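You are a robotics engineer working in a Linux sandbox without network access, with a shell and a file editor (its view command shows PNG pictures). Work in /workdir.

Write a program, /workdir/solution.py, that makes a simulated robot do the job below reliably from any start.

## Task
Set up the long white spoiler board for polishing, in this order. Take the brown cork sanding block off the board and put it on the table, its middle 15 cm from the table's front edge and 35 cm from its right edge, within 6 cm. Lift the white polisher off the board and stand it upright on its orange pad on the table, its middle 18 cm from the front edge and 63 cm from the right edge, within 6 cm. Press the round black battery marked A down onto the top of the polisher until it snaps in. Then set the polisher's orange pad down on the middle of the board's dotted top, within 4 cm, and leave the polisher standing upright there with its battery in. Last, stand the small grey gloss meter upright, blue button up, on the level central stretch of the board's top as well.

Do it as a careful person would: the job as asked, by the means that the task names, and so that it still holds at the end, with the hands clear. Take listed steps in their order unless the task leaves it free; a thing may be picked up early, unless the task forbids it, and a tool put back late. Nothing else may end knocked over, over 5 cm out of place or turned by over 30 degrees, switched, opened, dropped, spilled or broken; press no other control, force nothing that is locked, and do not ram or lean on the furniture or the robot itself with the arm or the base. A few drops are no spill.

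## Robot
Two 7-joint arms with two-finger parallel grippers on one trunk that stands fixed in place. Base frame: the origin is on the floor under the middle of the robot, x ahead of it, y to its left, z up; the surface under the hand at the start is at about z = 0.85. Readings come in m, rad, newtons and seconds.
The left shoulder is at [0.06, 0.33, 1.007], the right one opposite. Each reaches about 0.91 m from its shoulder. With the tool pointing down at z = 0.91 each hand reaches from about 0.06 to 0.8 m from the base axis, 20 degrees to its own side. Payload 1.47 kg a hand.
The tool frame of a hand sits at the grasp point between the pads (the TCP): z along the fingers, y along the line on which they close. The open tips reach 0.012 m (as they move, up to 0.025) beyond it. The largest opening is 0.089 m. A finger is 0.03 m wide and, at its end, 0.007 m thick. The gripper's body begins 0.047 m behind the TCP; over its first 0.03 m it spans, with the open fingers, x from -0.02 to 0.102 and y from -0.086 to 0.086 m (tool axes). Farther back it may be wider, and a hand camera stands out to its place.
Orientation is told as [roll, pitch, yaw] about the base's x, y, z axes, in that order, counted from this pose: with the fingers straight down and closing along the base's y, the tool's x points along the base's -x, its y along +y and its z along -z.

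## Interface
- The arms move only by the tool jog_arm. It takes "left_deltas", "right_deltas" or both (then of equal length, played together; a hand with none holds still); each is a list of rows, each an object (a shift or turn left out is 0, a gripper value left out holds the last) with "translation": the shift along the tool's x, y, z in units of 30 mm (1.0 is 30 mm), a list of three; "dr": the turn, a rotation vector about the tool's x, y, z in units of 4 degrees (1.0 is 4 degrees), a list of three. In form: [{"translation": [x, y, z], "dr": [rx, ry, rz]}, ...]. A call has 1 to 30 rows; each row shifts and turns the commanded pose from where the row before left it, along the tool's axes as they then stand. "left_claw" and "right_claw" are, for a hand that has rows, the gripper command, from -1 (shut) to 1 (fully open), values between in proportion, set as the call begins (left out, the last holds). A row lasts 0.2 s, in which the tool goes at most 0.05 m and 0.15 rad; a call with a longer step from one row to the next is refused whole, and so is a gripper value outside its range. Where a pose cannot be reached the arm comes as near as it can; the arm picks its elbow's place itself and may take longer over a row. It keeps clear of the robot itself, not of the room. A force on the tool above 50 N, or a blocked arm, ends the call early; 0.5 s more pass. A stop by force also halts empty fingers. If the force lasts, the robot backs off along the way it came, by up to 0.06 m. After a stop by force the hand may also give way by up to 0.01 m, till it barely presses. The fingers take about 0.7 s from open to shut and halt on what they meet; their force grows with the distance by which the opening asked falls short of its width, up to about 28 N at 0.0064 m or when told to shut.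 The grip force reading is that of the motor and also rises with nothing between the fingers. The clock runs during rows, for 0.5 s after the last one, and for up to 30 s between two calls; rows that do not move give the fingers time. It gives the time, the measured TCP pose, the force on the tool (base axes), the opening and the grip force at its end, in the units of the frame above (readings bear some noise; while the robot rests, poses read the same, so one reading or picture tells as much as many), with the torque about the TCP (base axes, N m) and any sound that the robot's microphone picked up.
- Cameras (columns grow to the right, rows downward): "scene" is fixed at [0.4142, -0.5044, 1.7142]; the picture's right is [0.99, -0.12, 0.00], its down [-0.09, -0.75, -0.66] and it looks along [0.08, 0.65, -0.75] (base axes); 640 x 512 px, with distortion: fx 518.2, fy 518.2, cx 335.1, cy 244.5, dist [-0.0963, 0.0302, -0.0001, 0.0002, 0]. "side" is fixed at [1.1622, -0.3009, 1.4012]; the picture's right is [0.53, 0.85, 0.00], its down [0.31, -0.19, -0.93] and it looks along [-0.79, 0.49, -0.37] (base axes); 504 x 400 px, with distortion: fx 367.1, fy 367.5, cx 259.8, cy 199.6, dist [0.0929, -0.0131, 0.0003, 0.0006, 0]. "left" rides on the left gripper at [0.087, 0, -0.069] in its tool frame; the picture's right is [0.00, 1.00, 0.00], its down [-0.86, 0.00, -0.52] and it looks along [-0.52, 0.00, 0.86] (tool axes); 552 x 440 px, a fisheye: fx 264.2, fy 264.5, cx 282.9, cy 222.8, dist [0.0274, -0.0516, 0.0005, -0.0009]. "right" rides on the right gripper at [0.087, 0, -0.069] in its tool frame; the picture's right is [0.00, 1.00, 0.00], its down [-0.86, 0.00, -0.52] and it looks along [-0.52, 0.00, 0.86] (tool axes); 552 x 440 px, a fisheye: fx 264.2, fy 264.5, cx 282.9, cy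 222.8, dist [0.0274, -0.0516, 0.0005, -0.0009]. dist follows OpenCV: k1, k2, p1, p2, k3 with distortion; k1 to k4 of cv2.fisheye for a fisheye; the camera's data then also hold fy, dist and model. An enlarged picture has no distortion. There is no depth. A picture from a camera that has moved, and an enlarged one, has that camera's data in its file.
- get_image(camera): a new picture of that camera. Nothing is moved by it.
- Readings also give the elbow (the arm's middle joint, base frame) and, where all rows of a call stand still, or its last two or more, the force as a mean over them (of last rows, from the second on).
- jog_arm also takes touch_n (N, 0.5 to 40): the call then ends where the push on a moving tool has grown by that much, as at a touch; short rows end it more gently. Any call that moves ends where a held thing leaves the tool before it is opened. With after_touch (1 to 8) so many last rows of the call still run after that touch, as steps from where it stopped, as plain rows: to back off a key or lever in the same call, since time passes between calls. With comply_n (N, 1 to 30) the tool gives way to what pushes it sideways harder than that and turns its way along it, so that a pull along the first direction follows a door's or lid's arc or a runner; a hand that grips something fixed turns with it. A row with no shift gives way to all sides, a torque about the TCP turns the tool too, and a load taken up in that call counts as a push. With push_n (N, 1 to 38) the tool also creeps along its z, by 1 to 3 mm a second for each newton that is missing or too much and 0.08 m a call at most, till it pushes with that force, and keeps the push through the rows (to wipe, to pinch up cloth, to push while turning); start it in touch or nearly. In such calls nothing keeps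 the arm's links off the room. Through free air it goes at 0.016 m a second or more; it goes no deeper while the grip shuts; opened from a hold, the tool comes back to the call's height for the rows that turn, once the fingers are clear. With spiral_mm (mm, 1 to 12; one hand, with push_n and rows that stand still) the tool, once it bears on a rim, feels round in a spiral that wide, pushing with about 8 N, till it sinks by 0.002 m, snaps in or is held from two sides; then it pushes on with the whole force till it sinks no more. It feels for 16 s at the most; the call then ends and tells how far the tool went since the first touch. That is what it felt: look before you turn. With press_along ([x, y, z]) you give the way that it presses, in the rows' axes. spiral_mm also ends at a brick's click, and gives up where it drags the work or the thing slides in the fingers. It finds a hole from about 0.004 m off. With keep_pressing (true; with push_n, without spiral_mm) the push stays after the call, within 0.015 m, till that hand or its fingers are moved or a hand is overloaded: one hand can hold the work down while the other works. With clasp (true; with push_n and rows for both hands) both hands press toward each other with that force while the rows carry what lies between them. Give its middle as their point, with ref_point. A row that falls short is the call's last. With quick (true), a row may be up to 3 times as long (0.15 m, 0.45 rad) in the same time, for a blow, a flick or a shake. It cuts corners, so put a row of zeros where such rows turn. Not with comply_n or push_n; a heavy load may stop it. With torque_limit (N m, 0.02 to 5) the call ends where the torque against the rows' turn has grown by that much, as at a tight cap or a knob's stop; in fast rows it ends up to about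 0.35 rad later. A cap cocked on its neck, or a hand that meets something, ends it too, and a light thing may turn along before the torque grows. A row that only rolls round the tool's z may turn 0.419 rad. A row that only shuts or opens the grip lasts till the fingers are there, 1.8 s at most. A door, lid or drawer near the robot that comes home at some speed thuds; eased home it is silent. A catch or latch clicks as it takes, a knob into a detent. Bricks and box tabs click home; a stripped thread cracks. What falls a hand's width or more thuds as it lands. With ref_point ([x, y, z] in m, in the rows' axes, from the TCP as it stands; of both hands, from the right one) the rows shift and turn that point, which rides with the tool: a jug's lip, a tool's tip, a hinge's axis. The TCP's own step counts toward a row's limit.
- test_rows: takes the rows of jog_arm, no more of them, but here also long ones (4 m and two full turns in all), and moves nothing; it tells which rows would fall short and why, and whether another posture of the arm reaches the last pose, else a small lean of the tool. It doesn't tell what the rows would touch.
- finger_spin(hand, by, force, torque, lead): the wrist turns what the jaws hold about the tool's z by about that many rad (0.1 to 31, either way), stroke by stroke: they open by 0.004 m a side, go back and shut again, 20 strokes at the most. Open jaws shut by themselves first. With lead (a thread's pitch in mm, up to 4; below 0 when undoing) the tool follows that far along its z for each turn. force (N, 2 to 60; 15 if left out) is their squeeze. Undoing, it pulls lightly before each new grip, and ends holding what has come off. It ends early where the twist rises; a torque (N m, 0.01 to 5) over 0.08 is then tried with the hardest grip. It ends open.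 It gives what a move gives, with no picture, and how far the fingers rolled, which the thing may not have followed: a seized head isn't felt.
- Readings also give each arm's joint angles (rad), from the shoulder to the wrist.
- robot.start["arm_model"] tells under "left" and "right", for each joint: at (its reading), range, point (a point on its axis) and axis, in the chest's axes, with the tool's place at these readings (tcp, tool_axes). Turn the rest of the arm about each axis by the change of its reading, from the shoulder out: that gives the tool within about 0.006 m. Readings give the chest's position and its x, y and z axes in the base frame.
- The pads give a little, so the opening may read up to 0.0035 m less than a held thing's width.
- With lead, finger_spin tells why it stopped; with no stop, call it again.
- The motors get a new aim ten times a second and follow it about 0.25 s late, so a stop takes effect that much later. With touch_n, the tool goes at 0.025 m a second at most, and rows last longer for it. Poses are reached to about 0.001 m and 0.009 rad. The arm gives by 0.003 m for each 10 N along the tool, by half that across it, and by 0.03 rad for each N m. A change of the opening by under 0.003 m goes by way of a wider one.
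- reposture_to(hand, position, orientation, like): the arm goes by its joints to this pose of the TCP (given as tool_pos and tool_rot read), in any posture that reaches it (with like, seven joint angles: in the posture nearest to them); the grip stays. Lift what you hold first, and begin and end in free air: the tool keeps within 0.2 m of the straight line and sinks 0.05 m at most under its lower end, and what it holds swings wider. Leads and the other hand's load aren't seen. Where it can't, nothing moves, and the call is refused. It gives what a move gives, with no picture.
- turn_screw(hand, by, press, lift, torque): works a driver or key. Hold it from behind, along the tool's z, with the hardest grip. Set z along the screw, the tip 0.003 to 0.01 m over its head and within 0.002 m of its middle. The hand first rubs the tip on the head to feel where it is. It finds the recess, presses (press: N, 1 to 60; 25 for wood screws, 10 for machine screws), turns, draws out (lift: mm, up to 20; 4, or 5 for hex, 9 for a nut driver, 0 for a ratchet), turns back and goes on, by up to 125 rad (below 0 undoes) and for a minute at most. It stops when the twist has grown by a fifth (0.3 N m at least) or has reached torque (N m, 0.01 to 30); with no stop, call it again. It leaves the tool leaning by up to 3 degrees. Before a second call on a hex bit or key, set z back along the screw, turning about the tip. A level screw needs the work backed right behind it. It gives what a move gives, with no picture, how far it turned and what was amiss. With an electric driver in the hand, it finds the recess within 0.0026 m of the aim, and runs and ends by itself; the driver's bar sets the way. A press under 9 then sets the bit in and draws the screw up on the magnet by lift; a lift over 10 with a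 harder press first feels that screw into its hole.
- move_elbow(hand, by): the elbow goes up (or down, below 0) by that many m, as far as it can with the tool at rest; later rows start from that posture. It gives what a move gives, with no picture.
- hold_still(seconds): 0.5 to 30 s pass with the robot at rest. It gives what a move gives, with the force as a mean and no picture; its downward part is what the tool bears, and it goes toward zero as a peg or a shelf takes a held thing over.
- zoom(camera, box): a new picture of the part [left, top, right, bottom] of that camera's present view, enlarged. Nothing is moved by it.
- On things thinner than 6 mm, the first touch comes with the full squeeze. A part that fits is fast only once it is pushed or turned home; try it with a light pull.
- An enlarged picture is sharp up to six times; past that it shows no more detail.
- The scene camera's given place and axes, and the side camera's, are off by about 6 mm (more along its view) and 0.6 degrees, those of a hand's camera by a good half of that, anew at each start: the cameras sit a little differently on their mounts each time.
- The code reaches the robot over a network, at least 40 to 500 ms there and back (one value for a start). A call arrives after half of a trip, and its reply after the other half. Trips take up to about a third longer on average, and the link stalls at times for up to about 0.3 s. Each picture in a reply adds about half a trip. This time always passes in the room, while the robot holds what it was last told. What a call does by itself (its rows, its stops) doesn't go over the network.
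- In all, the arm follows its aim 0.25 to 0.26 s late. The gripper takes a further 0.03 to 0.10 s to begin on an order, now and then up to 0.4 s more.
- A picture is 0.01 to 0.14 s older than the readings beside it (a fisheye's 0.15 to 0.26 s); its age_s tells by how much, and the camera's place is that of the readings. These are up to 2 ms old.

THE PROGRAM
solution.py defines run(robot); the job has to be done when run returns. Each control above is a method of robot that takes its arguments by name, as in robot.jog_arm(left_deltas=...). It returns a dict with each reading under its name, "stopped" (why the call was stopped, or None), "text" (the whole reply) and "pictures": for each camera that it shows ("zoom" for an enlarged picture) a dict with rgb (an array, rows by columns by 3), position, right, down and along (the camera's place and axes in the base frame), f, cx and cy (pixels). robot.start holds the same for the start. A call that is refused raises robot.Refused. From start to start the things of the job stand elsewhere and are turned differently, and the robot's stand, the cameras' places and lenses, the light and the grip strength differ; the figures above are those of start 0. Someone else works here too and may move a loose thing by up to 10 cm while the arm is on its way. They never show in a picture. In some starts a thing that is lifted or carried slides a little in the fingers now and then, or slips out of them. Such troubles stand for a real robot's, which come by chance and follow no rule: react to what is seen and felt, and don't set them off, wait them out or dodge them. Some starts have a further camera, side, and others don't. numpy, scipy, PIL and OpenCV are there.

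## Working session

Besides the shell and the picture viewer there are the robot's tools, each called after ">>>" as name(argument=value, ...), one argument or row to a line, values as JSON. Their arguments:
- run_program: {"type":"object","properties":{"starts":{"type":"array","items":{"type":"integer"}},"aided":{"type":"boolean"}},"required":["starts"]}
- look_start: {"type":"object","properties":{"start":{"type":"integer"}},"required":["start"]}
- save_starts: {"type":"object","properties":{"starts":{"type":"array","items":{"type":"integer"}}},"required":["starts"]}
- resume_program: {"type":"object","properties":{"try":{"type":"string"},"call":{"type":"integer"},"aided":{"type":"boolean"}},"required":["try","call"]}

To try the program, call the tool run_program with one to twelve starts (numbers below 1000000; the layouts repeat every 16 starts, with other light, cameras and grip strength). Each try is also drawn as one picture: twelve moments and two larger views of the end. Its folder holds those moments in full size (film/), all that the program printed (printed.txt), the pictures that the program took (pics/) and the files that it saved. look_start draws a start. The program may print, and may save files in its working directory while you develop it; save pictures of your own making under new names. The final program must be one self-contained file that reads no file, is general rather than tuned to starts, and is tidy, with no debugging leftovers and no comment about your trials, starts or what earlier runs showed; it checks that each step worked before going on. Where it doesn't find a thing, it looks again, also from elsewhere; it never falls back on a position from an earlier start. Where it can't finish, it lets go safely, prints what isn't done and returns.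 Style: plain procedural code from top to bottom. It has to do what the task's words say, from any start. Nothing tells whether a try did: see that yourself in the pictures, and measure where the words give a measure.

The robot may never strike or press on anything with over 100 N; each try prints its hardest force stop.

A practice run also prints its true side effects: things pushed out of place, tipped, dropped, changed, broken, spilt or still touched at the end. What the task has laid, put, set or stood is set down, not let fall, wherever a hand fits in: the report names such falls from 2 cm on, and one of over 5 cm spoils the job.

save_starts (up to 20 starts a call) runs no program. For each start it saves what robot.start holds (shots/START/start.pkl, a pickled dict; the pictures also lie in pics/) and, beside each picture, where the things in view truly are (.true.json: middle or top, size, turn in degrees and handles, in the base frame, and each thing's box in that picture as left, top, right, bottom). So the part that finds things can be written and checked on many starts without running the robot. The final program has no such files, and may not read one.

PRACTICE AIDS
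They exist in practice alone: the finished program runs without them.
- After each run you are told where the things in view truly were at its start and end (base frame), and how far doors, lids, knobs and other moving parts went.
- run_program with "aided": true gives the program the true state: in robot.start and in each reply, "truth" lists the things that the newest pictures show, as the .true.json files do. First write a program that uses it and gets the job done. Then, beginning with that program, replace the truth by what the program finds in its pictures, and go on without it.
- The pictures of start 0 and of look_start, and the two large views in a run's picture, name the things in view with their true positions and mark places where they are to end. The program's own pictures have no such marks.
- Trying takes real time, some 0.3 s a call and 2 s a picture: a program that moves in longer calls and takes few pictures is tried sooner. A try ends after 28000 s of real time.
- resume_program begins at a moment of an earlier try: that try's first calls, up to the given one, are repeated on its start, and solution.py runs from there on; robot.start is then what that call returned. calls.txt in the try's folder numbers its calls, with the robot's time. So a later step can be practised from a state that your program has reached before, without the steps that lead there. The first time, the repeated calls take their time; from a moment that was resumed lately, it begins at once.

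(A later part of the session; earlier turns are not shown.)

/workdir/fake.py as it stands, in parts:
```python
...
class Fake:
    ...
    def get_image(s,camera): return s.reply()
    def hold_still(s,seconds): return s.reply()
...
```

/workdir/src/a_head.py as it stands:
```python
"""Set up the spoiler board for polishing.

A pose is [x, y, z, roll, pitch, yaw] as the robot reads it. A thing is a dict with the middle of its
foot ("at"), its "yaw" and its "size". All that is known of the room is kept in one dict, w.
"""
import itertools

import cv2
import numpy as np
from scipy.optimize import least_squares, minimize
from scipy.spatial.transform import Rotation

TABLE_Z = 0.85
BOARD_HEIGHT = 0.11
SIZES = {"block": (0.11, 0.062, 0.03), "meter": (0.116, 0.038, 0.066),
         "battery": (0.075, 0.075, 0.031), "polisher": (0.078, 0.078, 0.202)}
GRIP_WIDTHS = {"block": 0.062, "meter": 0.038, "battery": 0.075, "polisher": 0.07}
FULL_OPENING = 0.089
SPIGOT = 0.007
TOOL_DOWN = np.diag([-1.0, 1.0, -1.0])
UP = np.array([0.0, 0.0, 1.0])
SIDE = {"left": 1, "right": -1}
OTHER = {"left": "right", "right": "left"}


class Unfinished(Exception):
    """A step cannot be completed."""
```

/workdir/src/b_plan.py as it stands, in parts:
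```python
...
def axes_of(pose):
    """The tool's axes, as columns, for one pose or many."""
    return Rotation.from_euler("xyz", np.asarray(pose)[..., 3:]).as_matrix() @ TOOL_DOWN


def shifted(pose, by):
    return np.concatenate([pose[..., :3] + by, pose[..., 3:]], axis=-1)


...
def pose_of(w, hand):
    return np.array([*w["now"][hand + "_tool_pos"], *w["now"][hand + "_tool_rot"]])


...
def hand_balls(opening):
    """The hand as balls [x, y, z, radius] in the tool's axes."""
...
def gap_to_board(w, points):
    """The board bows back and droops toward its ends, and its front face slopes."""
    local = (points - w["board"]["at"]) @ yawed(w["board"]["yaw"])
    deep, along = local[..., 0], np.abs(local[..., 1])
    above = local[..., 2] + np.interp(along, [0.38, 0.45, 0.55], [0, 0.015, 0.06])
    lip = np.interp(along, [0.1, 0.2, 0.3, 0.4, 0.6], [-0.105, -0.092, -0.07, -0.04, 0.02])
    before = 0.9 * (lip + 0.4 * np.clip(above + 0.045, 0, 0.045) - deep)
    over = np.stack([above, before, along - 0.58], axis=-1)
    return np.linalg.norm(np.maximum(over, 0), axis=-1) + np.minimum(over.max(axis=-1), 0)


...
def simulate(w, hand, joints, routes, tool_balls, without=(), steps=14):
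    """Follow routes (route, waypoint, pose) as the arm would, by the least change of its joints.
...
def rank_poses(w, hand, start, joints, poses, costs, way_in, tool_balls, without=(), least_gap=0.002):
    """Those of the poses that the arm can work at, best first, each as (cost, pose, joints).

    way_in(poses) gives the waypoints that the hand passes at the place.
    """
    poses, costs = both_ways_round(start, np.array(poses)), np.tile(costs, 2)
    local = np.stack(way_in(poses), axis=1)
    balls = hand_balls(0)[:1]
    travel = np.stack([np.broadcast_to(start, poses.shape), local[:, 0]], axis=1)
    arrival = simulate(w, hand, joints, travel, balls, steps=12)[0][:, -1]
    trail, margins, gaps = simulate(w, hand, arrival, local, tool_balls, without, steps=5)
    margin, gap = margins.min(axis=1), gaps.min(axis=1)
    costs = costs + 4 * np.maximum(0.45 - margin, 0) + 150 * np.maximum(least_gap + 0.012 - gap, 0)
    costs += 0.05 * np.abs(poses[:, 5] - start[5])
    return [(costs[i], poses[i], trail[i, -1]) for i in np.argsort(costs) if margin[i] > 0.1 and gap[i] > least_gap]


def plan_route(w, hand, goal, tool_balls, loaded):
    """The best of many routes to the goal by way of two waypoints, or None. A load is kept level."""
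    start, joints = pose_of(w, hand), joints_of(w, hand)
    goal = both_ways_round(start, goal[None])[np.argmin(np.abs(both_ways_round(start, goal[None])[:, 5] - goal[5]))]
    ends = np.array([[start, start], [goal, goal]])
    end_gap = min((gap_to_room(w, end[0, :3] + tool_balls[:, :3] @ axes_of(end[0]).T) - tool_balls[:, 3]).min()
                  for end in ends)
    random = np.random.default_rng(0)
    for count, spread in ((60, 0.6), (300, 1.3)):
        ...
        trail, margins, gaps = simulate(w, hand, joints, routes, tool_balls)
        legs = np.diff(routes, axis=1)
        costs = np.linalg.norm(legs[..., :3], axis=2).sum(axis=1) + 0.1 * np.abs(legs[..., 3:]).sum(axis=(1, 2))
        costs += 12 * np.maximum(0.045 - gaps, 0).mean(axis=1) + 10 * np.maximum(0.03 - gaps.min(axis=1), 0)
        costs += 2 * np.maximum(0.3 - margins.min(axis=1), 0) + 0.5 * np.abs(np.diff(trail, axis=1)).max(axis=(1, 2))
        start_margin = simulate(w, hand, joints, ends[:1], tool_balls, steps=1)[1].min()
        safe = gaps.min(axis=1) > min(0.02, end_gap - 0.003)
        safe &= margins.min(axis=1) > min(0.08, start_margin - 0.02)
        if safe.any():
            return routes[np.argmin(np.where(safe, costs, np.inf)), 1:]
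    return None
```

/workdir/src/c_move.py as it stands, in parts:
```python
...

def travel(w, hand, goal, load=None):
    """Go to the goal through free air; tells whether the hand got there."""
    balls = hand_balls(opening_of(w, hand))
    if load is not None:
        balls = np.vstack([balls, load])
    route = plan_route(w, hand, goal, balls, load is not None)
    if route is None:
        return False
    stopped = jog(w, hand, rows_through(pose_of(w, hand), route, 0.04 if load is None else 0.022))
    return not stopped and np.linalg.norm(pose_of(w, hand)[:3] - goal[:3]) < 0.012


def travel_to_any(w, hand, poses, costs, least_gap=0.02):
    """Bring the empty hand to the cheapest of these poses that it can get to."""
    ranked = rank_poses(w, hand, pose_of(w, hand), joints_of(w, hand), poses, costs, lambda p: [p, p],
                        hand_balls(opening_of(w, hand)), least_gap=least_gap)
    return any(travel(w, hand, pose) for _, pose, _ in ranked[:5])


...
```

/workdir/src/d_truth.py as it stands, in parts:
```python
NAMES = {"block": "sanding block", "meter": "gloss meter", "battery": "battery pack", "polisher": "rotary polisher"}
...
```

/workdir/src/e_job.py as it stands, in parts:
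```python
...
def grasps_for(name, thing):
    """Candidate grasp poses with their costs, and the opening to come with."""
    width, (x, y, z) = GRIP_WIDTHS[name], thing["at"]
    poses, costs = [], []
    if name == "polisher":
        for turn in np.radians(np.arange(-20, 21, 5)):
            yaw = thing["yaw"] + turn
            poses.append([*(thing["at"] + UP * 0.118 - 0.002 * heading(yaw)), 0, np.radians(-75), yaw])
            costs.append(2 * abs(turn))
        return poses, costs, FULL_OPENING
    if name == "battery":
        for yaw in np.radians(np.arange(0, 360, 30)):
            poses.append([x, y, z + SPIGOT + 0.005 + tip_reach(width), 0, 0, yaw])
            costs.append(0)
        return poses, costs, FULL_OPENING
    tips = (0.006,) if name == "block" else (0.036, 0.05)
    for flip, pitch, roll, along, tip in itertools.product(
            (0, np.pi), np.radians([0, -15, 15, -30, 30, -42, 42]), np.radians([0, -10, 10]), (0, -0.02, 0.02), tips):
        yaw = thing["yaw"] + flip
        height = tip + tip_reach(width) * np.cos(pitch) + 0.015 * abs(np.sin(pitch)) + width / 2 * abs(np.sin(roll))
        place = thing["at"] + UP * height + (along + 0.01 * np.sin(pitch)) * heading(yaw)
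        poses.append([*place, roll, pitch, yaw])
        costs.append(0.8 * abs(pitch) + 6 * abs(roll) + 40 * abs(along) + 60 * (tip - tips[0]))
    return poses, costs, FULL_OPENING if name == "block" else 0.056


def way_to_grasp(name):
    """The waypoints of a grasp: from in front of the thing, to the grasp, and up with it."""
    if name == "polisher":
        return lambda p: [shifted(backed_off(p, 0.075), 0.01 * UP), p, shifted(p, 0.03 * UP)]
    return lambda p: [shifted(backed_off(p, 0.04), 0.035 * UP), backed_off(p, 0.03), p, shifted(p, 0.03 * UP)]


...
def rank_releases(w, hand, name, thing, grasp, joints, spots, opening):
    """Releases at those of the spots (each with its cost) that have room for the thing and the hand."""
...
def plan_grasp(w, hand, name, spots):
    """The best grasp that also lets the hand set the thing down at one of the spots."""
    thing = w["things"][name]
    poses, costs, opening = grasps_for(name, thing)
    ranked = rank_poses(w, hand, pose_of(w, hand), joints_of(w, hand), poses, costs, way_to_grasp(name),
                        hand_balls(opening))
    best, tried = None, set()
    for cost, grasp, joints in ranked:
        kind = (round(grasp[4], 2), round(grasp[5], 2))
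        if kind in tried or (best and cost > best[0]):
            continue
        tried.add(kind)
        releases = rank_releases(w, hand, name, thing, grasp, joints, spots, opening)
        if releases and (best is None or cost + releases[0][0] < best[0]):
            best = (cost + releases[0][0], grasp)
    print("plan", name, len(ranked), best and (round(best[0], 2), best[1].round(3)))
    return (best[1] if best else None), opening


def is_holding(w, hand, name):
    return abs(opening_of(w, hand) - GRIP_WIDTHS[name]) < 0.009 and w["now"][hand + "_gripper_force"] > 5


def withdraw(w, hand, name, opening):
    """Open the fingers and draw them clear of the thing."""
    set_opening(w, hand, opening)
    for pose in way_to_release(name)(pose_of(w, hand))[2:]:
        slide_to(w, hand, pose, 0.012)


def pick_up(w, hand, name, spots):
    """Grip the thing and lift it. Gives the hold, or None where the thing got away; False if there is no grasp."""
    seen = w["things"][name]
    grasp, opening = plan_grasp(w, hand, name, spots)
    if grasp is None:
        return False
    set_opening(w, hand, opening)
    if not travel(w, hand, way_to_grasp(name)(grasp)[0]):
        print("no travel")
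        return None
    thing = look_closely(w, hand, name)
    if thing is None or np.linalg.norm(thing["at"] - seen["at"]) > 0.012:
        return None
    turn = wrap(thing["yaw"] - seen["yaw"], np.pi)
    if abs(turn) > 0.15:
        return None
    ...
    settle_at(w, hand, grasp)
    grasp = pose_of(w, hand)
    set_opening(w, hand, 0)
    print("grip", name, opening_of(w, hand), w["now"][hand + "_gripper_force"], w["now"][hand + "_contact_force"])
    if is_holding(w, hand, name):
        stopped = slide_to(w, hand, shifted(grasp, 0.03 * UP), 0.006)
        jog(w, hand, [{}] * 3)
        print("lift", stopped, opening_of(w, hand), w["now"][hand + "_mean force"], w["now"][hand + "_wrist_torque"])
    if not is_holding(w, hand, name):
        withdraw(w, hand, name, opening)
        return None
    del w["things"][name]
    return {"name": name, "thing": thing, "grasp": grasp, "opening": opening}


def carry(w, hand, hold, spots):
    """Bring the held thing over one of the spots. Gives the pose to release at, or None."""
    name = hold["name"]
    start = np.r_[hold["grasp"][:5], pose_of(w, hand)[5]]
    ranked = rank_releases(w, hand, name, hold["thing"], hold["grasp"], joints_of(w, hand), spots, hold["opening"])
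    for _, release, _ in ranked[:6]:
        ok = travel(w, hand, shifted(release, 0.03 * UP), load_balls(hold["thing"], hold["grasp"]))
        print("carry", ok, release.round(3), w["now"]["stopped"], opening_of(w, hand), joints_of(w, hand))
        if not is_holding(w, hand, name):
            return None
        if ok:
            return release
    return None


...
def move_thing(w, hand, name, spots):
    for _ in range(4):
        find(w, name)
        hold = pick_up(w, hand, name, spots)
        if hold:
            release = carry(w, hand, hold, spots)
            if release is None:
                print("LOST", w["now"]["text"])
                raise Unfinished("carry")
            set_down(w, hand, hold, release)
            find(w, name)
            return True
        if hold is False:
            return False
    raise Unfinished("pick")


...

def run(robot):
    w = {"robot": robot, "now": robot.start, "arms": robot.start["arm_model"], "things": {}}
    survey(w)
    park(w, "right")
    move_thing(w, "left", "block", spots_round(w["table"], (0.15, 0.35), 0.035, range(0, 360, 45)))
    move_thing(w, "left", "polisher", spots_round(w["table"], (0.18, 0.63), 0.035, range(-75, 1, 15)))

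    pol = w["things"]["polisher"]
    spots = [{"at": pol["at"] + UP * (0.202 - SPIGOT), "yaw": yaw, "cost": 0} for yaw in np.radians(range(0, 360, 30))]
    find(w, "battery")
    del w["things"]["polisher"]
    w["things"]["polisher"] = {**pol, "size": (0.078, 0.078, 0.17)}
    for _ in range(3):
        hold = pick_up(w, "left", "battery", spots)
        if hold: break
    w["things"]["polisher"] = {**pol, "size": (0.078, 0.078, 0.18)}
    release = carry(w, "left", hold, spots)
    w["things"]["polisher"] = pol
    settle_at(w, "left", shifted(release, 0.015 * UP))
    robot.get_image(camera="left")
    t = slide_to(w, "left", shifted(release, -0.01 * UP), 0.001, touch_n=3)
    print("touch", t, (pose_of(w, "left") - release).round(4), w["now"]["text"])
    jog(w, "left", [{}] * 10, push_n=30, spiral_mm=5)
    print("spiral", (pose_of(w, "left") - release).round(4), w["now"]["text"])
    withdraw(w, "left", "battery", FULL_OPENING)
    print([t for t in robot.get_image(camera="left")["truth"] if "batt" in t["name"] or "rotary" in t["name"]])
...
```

View /workdir/runs/005_start0/film.png

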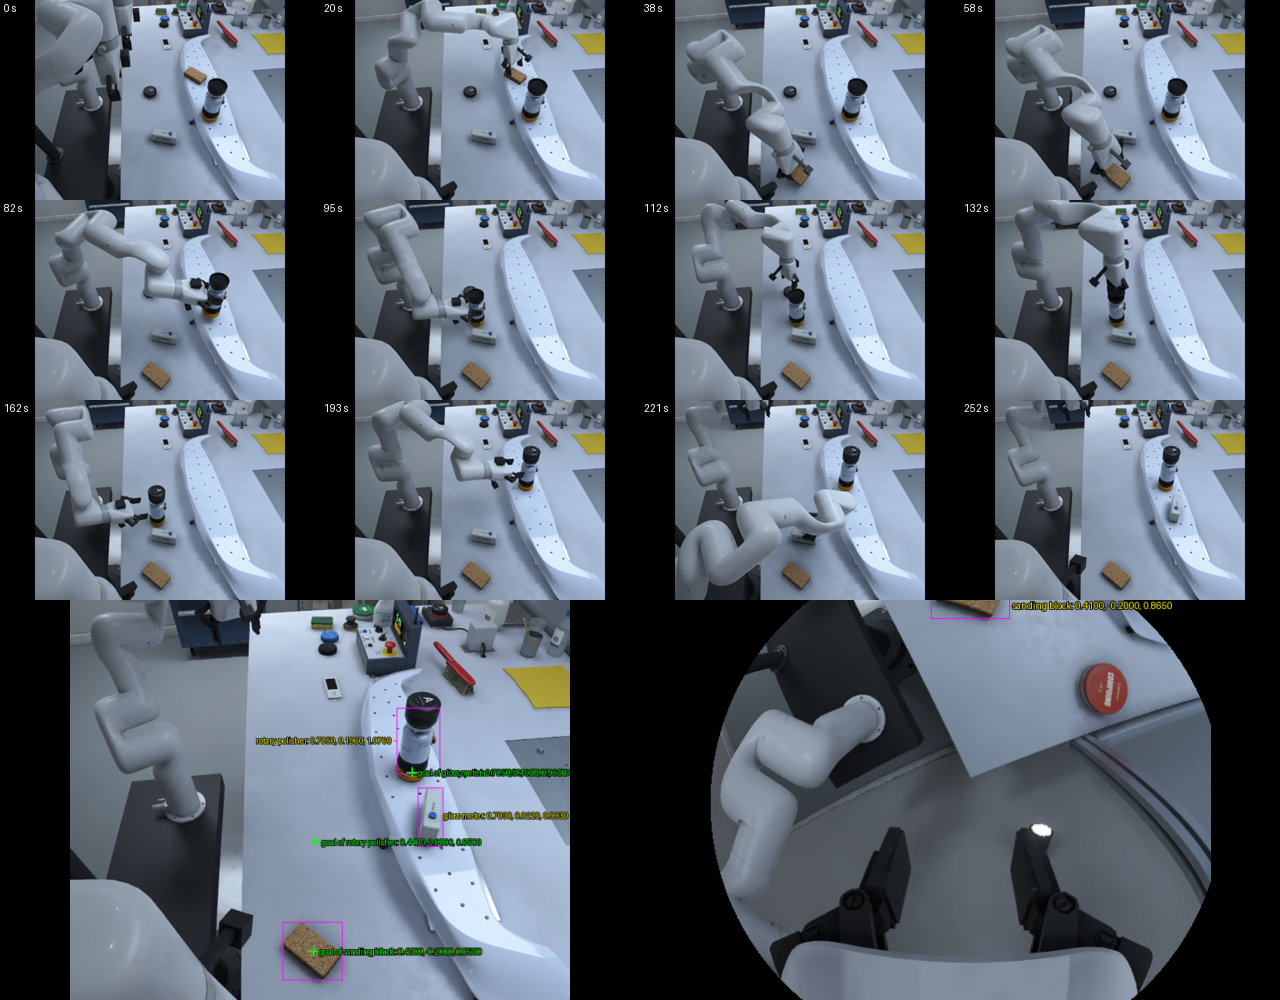

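```bash
cd /workdir; python3 - <<'E'
s=open('src/e_job.py').read()
s=s.replace('''        if not is_holding(w, hand, name):
            return None
        if ok:''','''        tr = [t for t in w["robot"].get_image(camera=hand)["truth"] if t["name"] == NAMES[name]]
        if tr: print("   inhand", ((np.array(tr[0]["centre"]) - pose_of(w, hand)[:3]) @ axes_of(pose_of(w, hand))).round(4), "was", ((hold["thing"]["at"] + UP * SIZES[name][2] / 2 - hold["grasp"][:3]) @ axes_of(hold["grasp"])).round(4), tr[0]["tilt"], tr[0]["centre"])
        if not is_holding(w, hand, name):
            return None
        if ok:''')
s=s.replace('''                print("LOST", w["now"]["text"])
                raise Unfinished("carry")''','''                print("LOST", w["now"]["stopped"], w["now"].get("heard"), pose_of(w, hand))
                w["robot"].hold_still(seconds=1)
                print([t for t in w["robot"].get_image(camera="scene")["truth"] if t["name"] == NAMES[name]])
                raise Unfinished("carry")''')
s=s.replace('''    if not is_holding(w, hand, name):
        withdraw(w, hand, name, opening)
        return None''','''    if not is_holding(w, hand, name):
        print("NOT HELD", w["now"]["stopped"], w["now"].get("heard"))
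        withdraw(w, hand, name, opening)
        return None''')
s=s.replace('''w["now"]["text"])''','''w["now"]["stopped"], w["now"].get("heard"))''')
s=s.replace("def run(robot):","def run(robot):\n    try: job(robot)\n    except Unfinished as e: print('UNFINISHED', e)\n\ndef job(robot):")
open('src/e_job.py','w').write(s)
E
cat src/a_head.py src/b_plan.py src/c_move.py src/d_truth.py src/e_job.py > solution.py
export OMP_NUM_THREADS=1; (python3 fake.py 1 2 3 4 5 6 7 8 > f1.txt 2>&1 &  python3 fake.py 9 10 11 12 13 14 15 > f2.txt 2>&1; wait); cat f1.txt f2.txt | grep "====\|^plan [bm][le]\|False\|calls\|UNFIN\|None$\|Error\|no travel" | grep -v "^touch\|^spiral" | cut -c1-150
```

```text
==== start 1
plan block 61 (np.float64(0.46), array([0.67 , 0.364, 0.986, 0.   , 0.   , 3.543]))
carry False [ 0.439  0.132  0.968  0.    -1.309  4.974] None 0.07 [ 0.833  0.175 -0.462  1.811 -2.274  0.185 -0.739]
carry False [ 0.452  0.144  0.968  0.    -1.309  4.974] None 0.07 [ 0.833  0.175 -0.462  1.811 -2.274  0.185 -0.739]
carry False [ 0.474  0.132  0.968  0.    -1.309  4.974] None 0.07 [ 0.833  0.175 -0.462  1.811 -2.274  0.185 -0.739]
carry False [ 0.427  0.12   0.968  0.    -1.309  4.974] None 0.07 [ 0.833  0.175 -0.462  1.811 -2.274  0.185 -0.739]
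carry False [ 0.439  0.149  0.968  0.    -1.309  4.974] None 0.07 [ 0.833  0.175 -0.462  1.811 -2.274  0.185 -0.739]
carry False [ 0.464  0.157  0.968  0.    -1.309  4.974] None 0.07 [ 0.833  0.175 -0.462  1.811 -2.274  0.185 -0.739]
UNFINISHED carry
calls 25 rows 214 cpu 25.9 min margin 0.47
==== start 2
plan block 37 (np.float64(0.66), array([ 0.764,  0.374,  0.991,  0.   ,  0.524, -3.229]))
plan meter 83 (np.float64(3.06), array([ 0.626, -0.035,  0.914,  0.   ,  0.733, -2.67 ]))
calls 79 rows 665 cpu 20.9 min margin 0.54
==== start 3
plan block 68 (np.float64(0.71), array([0.68 , 0.372, 0.989, 0.   , 0.262, 2.304]))
plan meter 244 (np.float64(1.8), array([ 0.438, -0.256,  0.914,  0.   , -0.733, -2.967]))
calls 79 rows 708 cpu 23.3 min margin 0.44
==== start 4
plan block 52 (np.float64(0.81), array([ 0.733,  0.258,  0.991,  0.   , -0.524,  0.89 ]))
plan meter 108 (np.float64(3.59), array([ 0.563, -0.032,  0.917,  0.175,  0.733, -1.484]))
calls 78 rows 651 cpu 20.0 min margin 0.45
==== start 5
plan block 59 (np.float64(0.67), array([0.705, 0.202, 0.991, 0.   , 0.524, 2.583]))
plan meter 245 (np.float64(2.17), array([ 0.558, -0.24 ,  0.914,  0.   , -0.733, -0.768]))
carry False [ 0.703  0.014  1.024  0.    -0.733 -5.061] None 0.038 [ 0.347  0.008  0.048  2.255 -0.991  0.825 -1.295]
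carry False [ 0.703 -0.006  1.024  0.    -0.733 -5.061] None 0.038 [ 0.347  0.008  0.048  2.255 -0.991  0.825 -1.295]
carry False [ 0.703  0.034  1.024  0.    -0.733 -5.061] None 0.038 [ 0.347  0.008  0.048  2.255 -0.991  0.825 -1.295]
carry False [ 0.705 -0.007  1.024  0.    -0.733 -4.712] None 0.038 [ 0.347  0.008  0.048  2.255 -0.991  0.825 -1.295]
carry False [ 0.701  0.015  1.024  0.    -0.733 -5.411] None 0.038 [ 0.347  0.008  0.048  2.255 -0.991  0.825 -1.295]
carry False [ 0.693  0.033  1.024  0.    -0.733 -4.712] None 0.038 [ 0.347  0.008  0.048  2.255 -0.991  0.825 -1.295]
UNFINISHED carry
calls 70 rows 594 cpu 31.9 min margin 0.36
==== start 6
plan block 60 (np.float64(0.73), array([0.702, 0.371, 0.991, 0.   , 0.524, 2.461]))
plan meter 0 None
plan meter 0 None
plan meter 0 None
calls 63 rows 574 cpu 18.3 min margin 0.44
==== start 7
plan block 45 (np.float64(0.44), array([ 0.695,  0.408,  0.989,  0.   ,  0.262, -3.089]))
plan meter 234 (np.float64(2.31), array([ 0.389, -0.025,  0.914,  0.   ,  0.733, -0.454]))
calls 78 rows 665 cpu 21.1 min margin 0.39
==== start 8
plan block 47 (np.float64(0.48), array([ 0.722,  0.261,  0.989,  0.   ,  0.262, -3.543]))
carry False [ 0.44   0.082  0.968  0.    -1.309  4.8  ] None 0.07 [ 0.086  0.257  0.393  1.71  -2.43   0.163 -0.779]
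carry False [ 0.452  0.07   0.968  0.    -1.309  4.8  ] None 0.07 [ 0.086  0.257  0.393  1.71  -2.43   0.163 -0.779]
carry False [ 0.439  0.082  0.968  0.    -1.309  5.061] None 0.07 [ 0.086  0.257  0.393  1.71  -2.43   0.163 -0.779]
carry False [ 0.452  0.094  0.968  0.    -1.309  4.8  ] None 0.07 [ 0.086  0.257  0.393  1.71  -2.43   0.163 -0.779]
TypeError: 'NoneType' object is not subscriptable
==== start 9
plan block 56 (np.float64(0.82), array([ 0.715,  0.183,  0.991,  0.   ,  0.524, -2.915]))
plan meter 252 (np.float64(2.84), array([ 0.597, -0.121,  0.914,  0.   , -0.733, -1.152]))
carry False [ 0.753  0.014  1.024  0.    -0.733 -5.061] None 0.038 [ 0.479  0.489  0.201  1.57  -0.815  1.396 -1.046]
carry False [ 0.741  0.014  1.024  0.    -0.733 -5.061] None 0.038 [ 0.479  0.489  0.201  1.57  -0.815  1.396 -1.046]
carry False [ 0.753 -0.006  1.024  0.    -0.733 -5.061] None 0.038 [ 0.479  0.489  0.201  1.57  -0.815  1.396 -1.046]
carry False [ 0.741 -0.006  1.024  0.    -0.733 -5.061] None 0.038 [ 0.479  0.489  0.201  1.57  -0.815  1.396 -1.046]
carry False [ 0.753  0.034  1.024  0.    -0.733 -5.061] None 0.038 [ 0.479  0.489  0.201  1.57  -0.815  1.396 -1.046]
carry False [ 0.741  0.034  1.024  0.    -0.733 -5.061] None 0.038 [ 0.479  0.489  0.201  1.57  -0.815  1.396 -1.046]
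UNFINISHED carry
calls 70 rows 574 cpu 37.8 min margin 0.55
==== start 10
plan block 52 (np.float64(0.69), array([ 0.749,  0.285,  0.991,  0.   ,  0.524, -3.805]))
plan meter 251 (np.float64(2.75), array([ 0.542, -0.069,  0.914,  0.   ,  0.733, -0.942]))
calls 79 rows 667 cpu 24.7 min margin 0.55
==== start 11
plan block 49 (np.float64(0.7), array([0.715, 0.315, 0.991, 0.   , 0.524, 3.595]))
plan meter 232 (np.float64(3.27), array([ 0.485, -0.033,  0.914,  0.   , -0.733, -0.192]))
carry False [ 0.753  0.044  1.024  0.    -0.733 -5.061] None 0.038 [ 0.456 -0.002  0.319  2.28  -1.048  0.688 -1.39 ]
carry False [ 0.751  0.045  1.024  0.    -0.733 -5.411] None 0.038 [ 0.456 -0.002  0.319  2.28  -1.048  0.688 -1.39 ]
carry False [ 0.739  0.065  1.024  0.    -0.733 -5.411] None 0.038 [ 0.456 -0.002  0.319  2.28  -1.048  0.688 -1.39 ]
carry False [ 0.739  0.045  1.024  0.    -0.733 -5.411] None 0.038 [ 0.456 -0.002  0.319  2.28  -1.048  0.688 -1.39 ]
carry False [ 0.739  0.085  1.024  0.    -0.733 -5.411] None 0.038 [ 0.456 -0.002  0.319  2.28  -1.048  0.688 -1.39 ]
UNFINISHED carry
calls 72 rows 588 cpu 33.7 min margin 0.47
==== start 12
plan block 79 (np.float64(1.37), array([0.683, 0.247, 0.986, 0.   , 0.   , 5.899]))
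plan meter 251 (np.float64(2.24), array([ 0.529, -0.077,  0.914,  0.   ,  0.733, -1.274]))
calls 79 rows 713 cpu 31.0 min margin 0.46
==== start 13
plan block 36 (np.float64(2.55), array([ 0.739,  0.263,  0.996,  0.175, -0.524,  4.608]))
plan meter 189 (np.float64(2.02), array([ 0.571, -0.132,  0.914,  0.   ,  0.733, -1.833]))
calls 77 rows 646 cpu 24.6 min margin 0.35
==== start 14
plan block 78 (np.float64(0.77), array([0.661, 0.264, 0.986, 0.   , 0.   , 1.431]))
plan meter 224 (np.float64(2.26), array([ 0.491, -0.314,  0.914,  0.   , -0.524, -3.595]))
calls 79 rows 689 cpu 22.2 min margin 0.56
==== start 15
plan block 81 (np.float64(0.25), array([0.654, 0.405, 0.986, 0.   , 0.   , 2.321]))
plan meter 252 (np.float64(1.69), array([ 0.467, -0.241,  0.914,  0.   ,  0.733, -1.71 ]))
calls 77 rows 641 cpu 22.2 min margin 0.44
```

```bash
cd /workdir; python3 - <<'E'
s=open('src/b_plan.py').read()
s=s.replace('''    before = 0.9 * (lip + 0.4 * np.clip(above + 0.045, 0, 0.045) - deep)
''','''    slope = np.interp(along, [0, 0.39, 0.43, 0.47], [0.5, 0.3, 0.6, 1.2])
    before = (lip + slope * np.clip(local[..., 2] + 0.05, 0, 0.05) - deep) / np.hypot(1, slope)
''')
s=s.replace('''    arrival = simulate(w, hand, joints, travel, balls, steps=12)[0][:, -1]
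    trail, margins, gaps = simulate(w, hand, arrival, local, tool_balls, without, steps=5)
''','''    arrival = simulate(w, hand, joints, travel, balls, steps=16)[0]
    limits = np.array(w["arms"][hand]["range"])
    overrun = np.maximum(limits[:, 0] + 0.1 - arrival, arrival - limits[:, 1] + 0.1).max(axis=(1, 2))
    costs = costs + np.where(overrun > 0, 3 + 5 * overrun, 0)
    trail, margins, gaps = simulate(w, hand, arrival[:, -1], local, tool_balls, without, steps=5)
''')
s=s.replace('''    return [(costs[i], poses[i], trail[i, -1]) for i in np.argsort(costs) if margin[i] > 0.1 and gap[i] > least_gap]''','''    return [(costs[i], poses[i], arrival[i, -1]) for i in np.argsort(costs) if margin[i] > 0.1 and gap[i] > least_gap]''')
s=s.replace('def plan_route(w, hand, goal, tool_balls, loaded):','def plan_route(w, hand, goal, posture, tool_balls, loaded):')
s=s.replace('''        if safe.any():''','''        safe &= np.abs(trail[:, -1] - posture)[:, 3:].max(axis=1) < 0.6
        costs += 0.5 * np.abs(trail[:, -1] - posture)[:, 3:].max(axis=1)
        if safe.any():''')
open('src/b_plan.py','w').write(s)
s=open('src/c_move.py').read()
s=s.replace('def travel(w, hand, goal, load=None):','def travel(w, hand, goal, posture, load=None):').replace('plan_route(w, hand, goal, balls,','plan_route(w, hand, goal, posture, balls,')
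s=s.replace('any(travel(w, hand, pose) for _, pose, _ in ranked[:5])','any(travel(w, hand, pose, posture) for _, pose, posture in ranked[:5])')
open('src/c_move.py','w').write(s)
s=open('src/e_job.py').read()
s=s.replace('(0, -0.02, 0.02), tips)','(0, -0.02, 0.02, -0.038, 0.038), tips)').replace('else 0.056','else 0.052')
s=s.replace('''        releases = rank_releases(w, hand, name, thing, grasp, joints, spots, opening)
''','''        way = np.stack(way_to_grasp(name)(grasp))[None]
        lifted = simulate(w, hand, joints, way, hand_balls(0)[:1], steps=3)[0][0, -1]
        releases = rank_releases(w, hand, name, thing, grasp, lifted, spots, opening)
''')
s=s.replace('best = (cost + releases[0][0], grasp)','best = (cost + releases[0][0], grasp, joints)')
s=s.replace('return (best[1] if best else None), opening','return (*best[1:], opening) if best else (None, None, opening)')
s=s.replace('grasp, opening = plan_grasp','grasp, posture, opening = plan_grasp').replace('way_to_grasp(name)(grasp)[0]):','way_to_grasp(name)(grasp)[0], posture):')
s=s.replace('for _, release, _ in ranked[:6]:','for _, release, posture in ranked[:6]:').replace('shifted(release, 0.03 * UP), load_balls','shifted(release, 0.03 * UP), posture, load_balls')
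s=s.replace('''    release = carry(w, "left", hold, spots)
''','''    if not hold: raise Unfinished("battery pick")
    release = carry(w, "left", hold, spots)
    if release is None:
        print("LOST", w["now"]["stopped"], w["now"].get("heard"), pose_of(w, "left"))
        w["robot"].hold_still(seconds=1)
        print([t for t in w["robot"].get_image(camera="scene")["truth"] if t["name"] == NAMES["battery"]])
        raise Unfinished("battery carry")
''')
open('src/e_job.py','w').write(s)
E
cat src/a_head.py src/b_plan.py src/c_move.py src/d_truth.py src/e_job.py > solution.py
export OMP_NUM_THREADS=1; (python3 fake.py 1 2 3 4 5 6 7 8 > f1.txt 2>&1 &  python3 fake.py 9 10 11 12 13 14 15 > f2.txt 2>&1; wait); cat f1.txt f2.txt | grep "====\|^plan [m][le]\|False\|calls\|UNFIN\|None$\|Error\|no travel" | grep -v "^touch\|^spiral\|^down" | cut -c1-150
```

```text
==== start 1
carry False [ 0.439  0.132  0.968  0.    -1.309  4.974] None 0.07 [ 0.833  0.175 -0.462  1.811 -2.274  0.185 -0.739]
carry False [ 0.452  0.144  0.968  0.    -1.309  4.974] None 0.07 [ 0.833  0.175 -0.462  1.811 -2.274  0.185 -0.739]
carry False [ 0.427  0.144  0.968  0.    -1.309  4.974] None 0.07 [ 0.833  0.175 -0.462  1.811 -2.274  0.185 -0.739]
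carry False [ 0.427  0.12   0.968  0.    -1.309  4.974] None 0.07 [ 0.833  0.175 -0.462  1.811 -2.274  0.185 -0.739]
carry False [ 0.415  0.157  0.968  0.    -1.309  4.974] None 0.07 [ 0.833  0.175 -0.462  1.811 -2.274  0.185 -0.739]
plan meter 418 (np.float64(2.52), array([ 0.525, -0.194,  0.914,  0.   ,  0.733, -1.798]))
calls 77 rows 647 cpu 42.6 min margin 0.29
==== start 2
plan meter 125 (np.float64(3.36), array([ 0.626, -0.035,  0.914,  0.   ,  0.733, -2.67 ]))
calls 79 rows 664 cpu 24.0 min margin 0.54
==== start 3
plan meter 389 (np.float64(2.1), array([ 0.438, -0.256,  0.914,  0.   , -0.733, -2.967]))
calls 79 rows 718 cpu 30.2 min margin 0.50
==== start 4
plan meter 192 (np.float64(3.65), array([ 0.562, -0.03 ,  0.928,  0.   ,  0.524, -1.484]))
calls 78 rows 652 cpu 24.0 min margin 0.45
==== start 5
plan meter 408 (np.float64(2.48), array([ 0.558, -0.24 ,  0.914,  0.   , -0.733, -0.768]))
carry False [ 0.703  0.014  1.024  0.    -0.733 -5.061] None 0.038 [ 0.347  0.008  0.048  2.255 -0.991  0.825 -1.295]
carry False [ 0.703 -0.006  1.024  0.    -0.733 -5.061] None 0.038 [ 0.347  0.008  0.048  2.255 -0.991  0.825 -1.295]
carry False [ 0.705 -0.007  1.024  0.    -0.733 -4.712] None 0.038 [ 0.347  0.008  0.048  2.255 -0.991  0.825 -1.295]
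carry False [ 0.703  0.034  1.024  0.    -0.733 -5.061] None 0.038 [ 0.347  0.008  0.048  2.255 -0.991  0.825 -1.295]
carry False [ 0.691 -0.006  1.024  0.    -0.733 -5.061] None 0.038 [ 0.347  0.008  0.048  2.255 -0.991  0.825 -1.295]
carry False [ 0.691  0.034  1.024  0.    -0.733 -5.061] None 0.038 [ 0.347  0.008  0.048  2.255 -0.991  0.825 -1.295]
UNFINISHED carry
calls 70 rows 595 cpu 36.2 min margin 0.36
==== start 6
plan meter 12 (np.float64(6.32), array([ 0.642, -0.212,  0.931,  0.175,  0.733, -1.396]))
calls 79 rows 701 cpu 26.9 min margin 0.44
==== start 7
plan meter 394 (np.float64(2.61), array([ 0.389, -0.025,  0.914,  0.   ,  0.733, -0.454]))
calls 78 rows 684 cpu 27.9 min margin 0.24
==== start 8
plan meter 264 (np.float64(2.53), array([ 0.559, -0.282,  0.914,  0.   ,  0.524, -3.002]))
calls 79 rows 667 cpu 29.5 min margin 0.57
==== start 9
plan meter 420 (np.float64(3.17), array([ 0.597, -0.121,  0.914,  0.   , -0.733, -1.152]))
carry False [ 0.753  0.014  1.024  0.    -0.733 -5.061] None 0.038 [ 0.479  0.489  0.201  1.57  -0.815  1.396 -1.046]
carry False [ 0.751  0.015  1.024  0.    -0.733 -5.411] None 0.038 [ 0.479  0.489  0.201  1.57  -0.815  1.396 -1.046]
carry False [ 0.741  0.014  1.024  0.    -0.733 -5.061] None 0.038 [ 0.479  0.489  0.201  1.57  -0.815  1.396 -1.046]
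carry False [ 0.739  0.015  1.024  0.    -0.733 -5.411] None 0.038 [ 0.479  0.489  0.201  1.57  -0.815  1.396 -1.046]
carry False [ 0.751 -0.005  1.024  0.    -0.733 -5.411] None 0.038 [ 0.479  0.489  0.201  1.57  -0.815  1.396 -1.046]
carry False [ 0.753 -0.006  1.024  0.    -0.733 -5.061] None 0.038 [ 0.479  0.489  0.201  1.57  -0.815  1.396 -1.046]
UNFINISHED carry
calls 70 rows 573 cpu 40.7 min margin 0.55
==== start 10
plan meter 419 (np.float64(3.05), array([ 0.542, -0.069,  0.914,  0.   ,  0.733, -0.942]))
calls 79 rows 661 cpu 27.6 min margin 0.55
==== start 11
plan meter 385 (np.float64(3.5), array([ 0.485, -0.033,  0.914,  0.   , -0.733, -0.192]))
carry False [ 0.751  0.045  1.024  0.    -0.733 -5.411] None 0.038 [ 0.456 -0.002  0.319  2.28  -1.048  0.688 -1.39 ]
carry False [ 0.753  0.044  1.024  0.    -0.733 -5.061] None 0.038 [ 0.456 -0.002  0.319  2.28  -1.048  0.688 -1.39 ]
carry False [ 0.739  0.045  1.024  0.    -0.733 -5.411] None 0.038 [ 0.456 -0.002  0.319  2.28  -1.048  0.688 -1.39 ]
carry False [ 0.751  0.065  1.024  0.    -0.733 -5.411] None 0.038 [ 0.456 -0.002  0.319  2.28  -1.048  0.688 -1.39 ]
UNFINISHED carry
calls 72 rows 588 cpu 33.9 min margin 0.47
==== start 12
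carry False [ 0.439  0.132  0.968  0.    -1.309  4.974] None 0.07 [ 1.326  0.306 -1.022  1.743 -2.475  0.067 -0.384]
carry False [ 0.452  0.144  0.968  0.    -1.309  4.974] None 0.07 [ 1.326  0.306 -1.022  1.743 -2.475  0.067 -0.384]
carry False [ 0.427  0.12   0.968  0.    -1.309  4.974] None 0.07 [ 1.326  0.306 -1.022  1.743 -2.475  0.067 -0.384]
carry False [ 0.456  0.132  0.968  0.    -1.309  5.236] None 0.07 [ 1.326  0.306 -1.022  1.743 -2.475  0.067 -0.384]
carry False [ 0.451  0.119  0.968  0.    -1.309  5.236] None 0.07 [ 1.326  0.306 -1.022  1.743 -2.475  0.067 -0.384]
carry False [ 0.415  0.157  0.968  0.    -1.309  4.974] None 0.07 [ 1.326  0.306 -1.022  1.743 -2.475  0.067 -0.384]
UNFINISHED carry
calls 26 rows 252 cpu 27.8 min margin 0.46
==== start 13
plan meter 305 (np.float64(2.32), array([ 0.571, -0.132,  0.914,  0.   ,  0.733, -1.833]))
calls 79 rows 685 cpu 31.7 min margin -0.08
==== start 14
plan meter 371 (np.float64(2.56), array([ 0.491, -0.314,  0.914,  0.   , -0.524, -3.595]))
calls 79 rows 696 cpu 30.6 min margin 0.45
==== start 15
plan meter 408 (np.float64(1.99), array([ 0.467, -0.241,  0.914,  0.   ,  0.733, -1.71 ]))
calls 78 rows 657 cpu 35.1 min margin 0.33
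```

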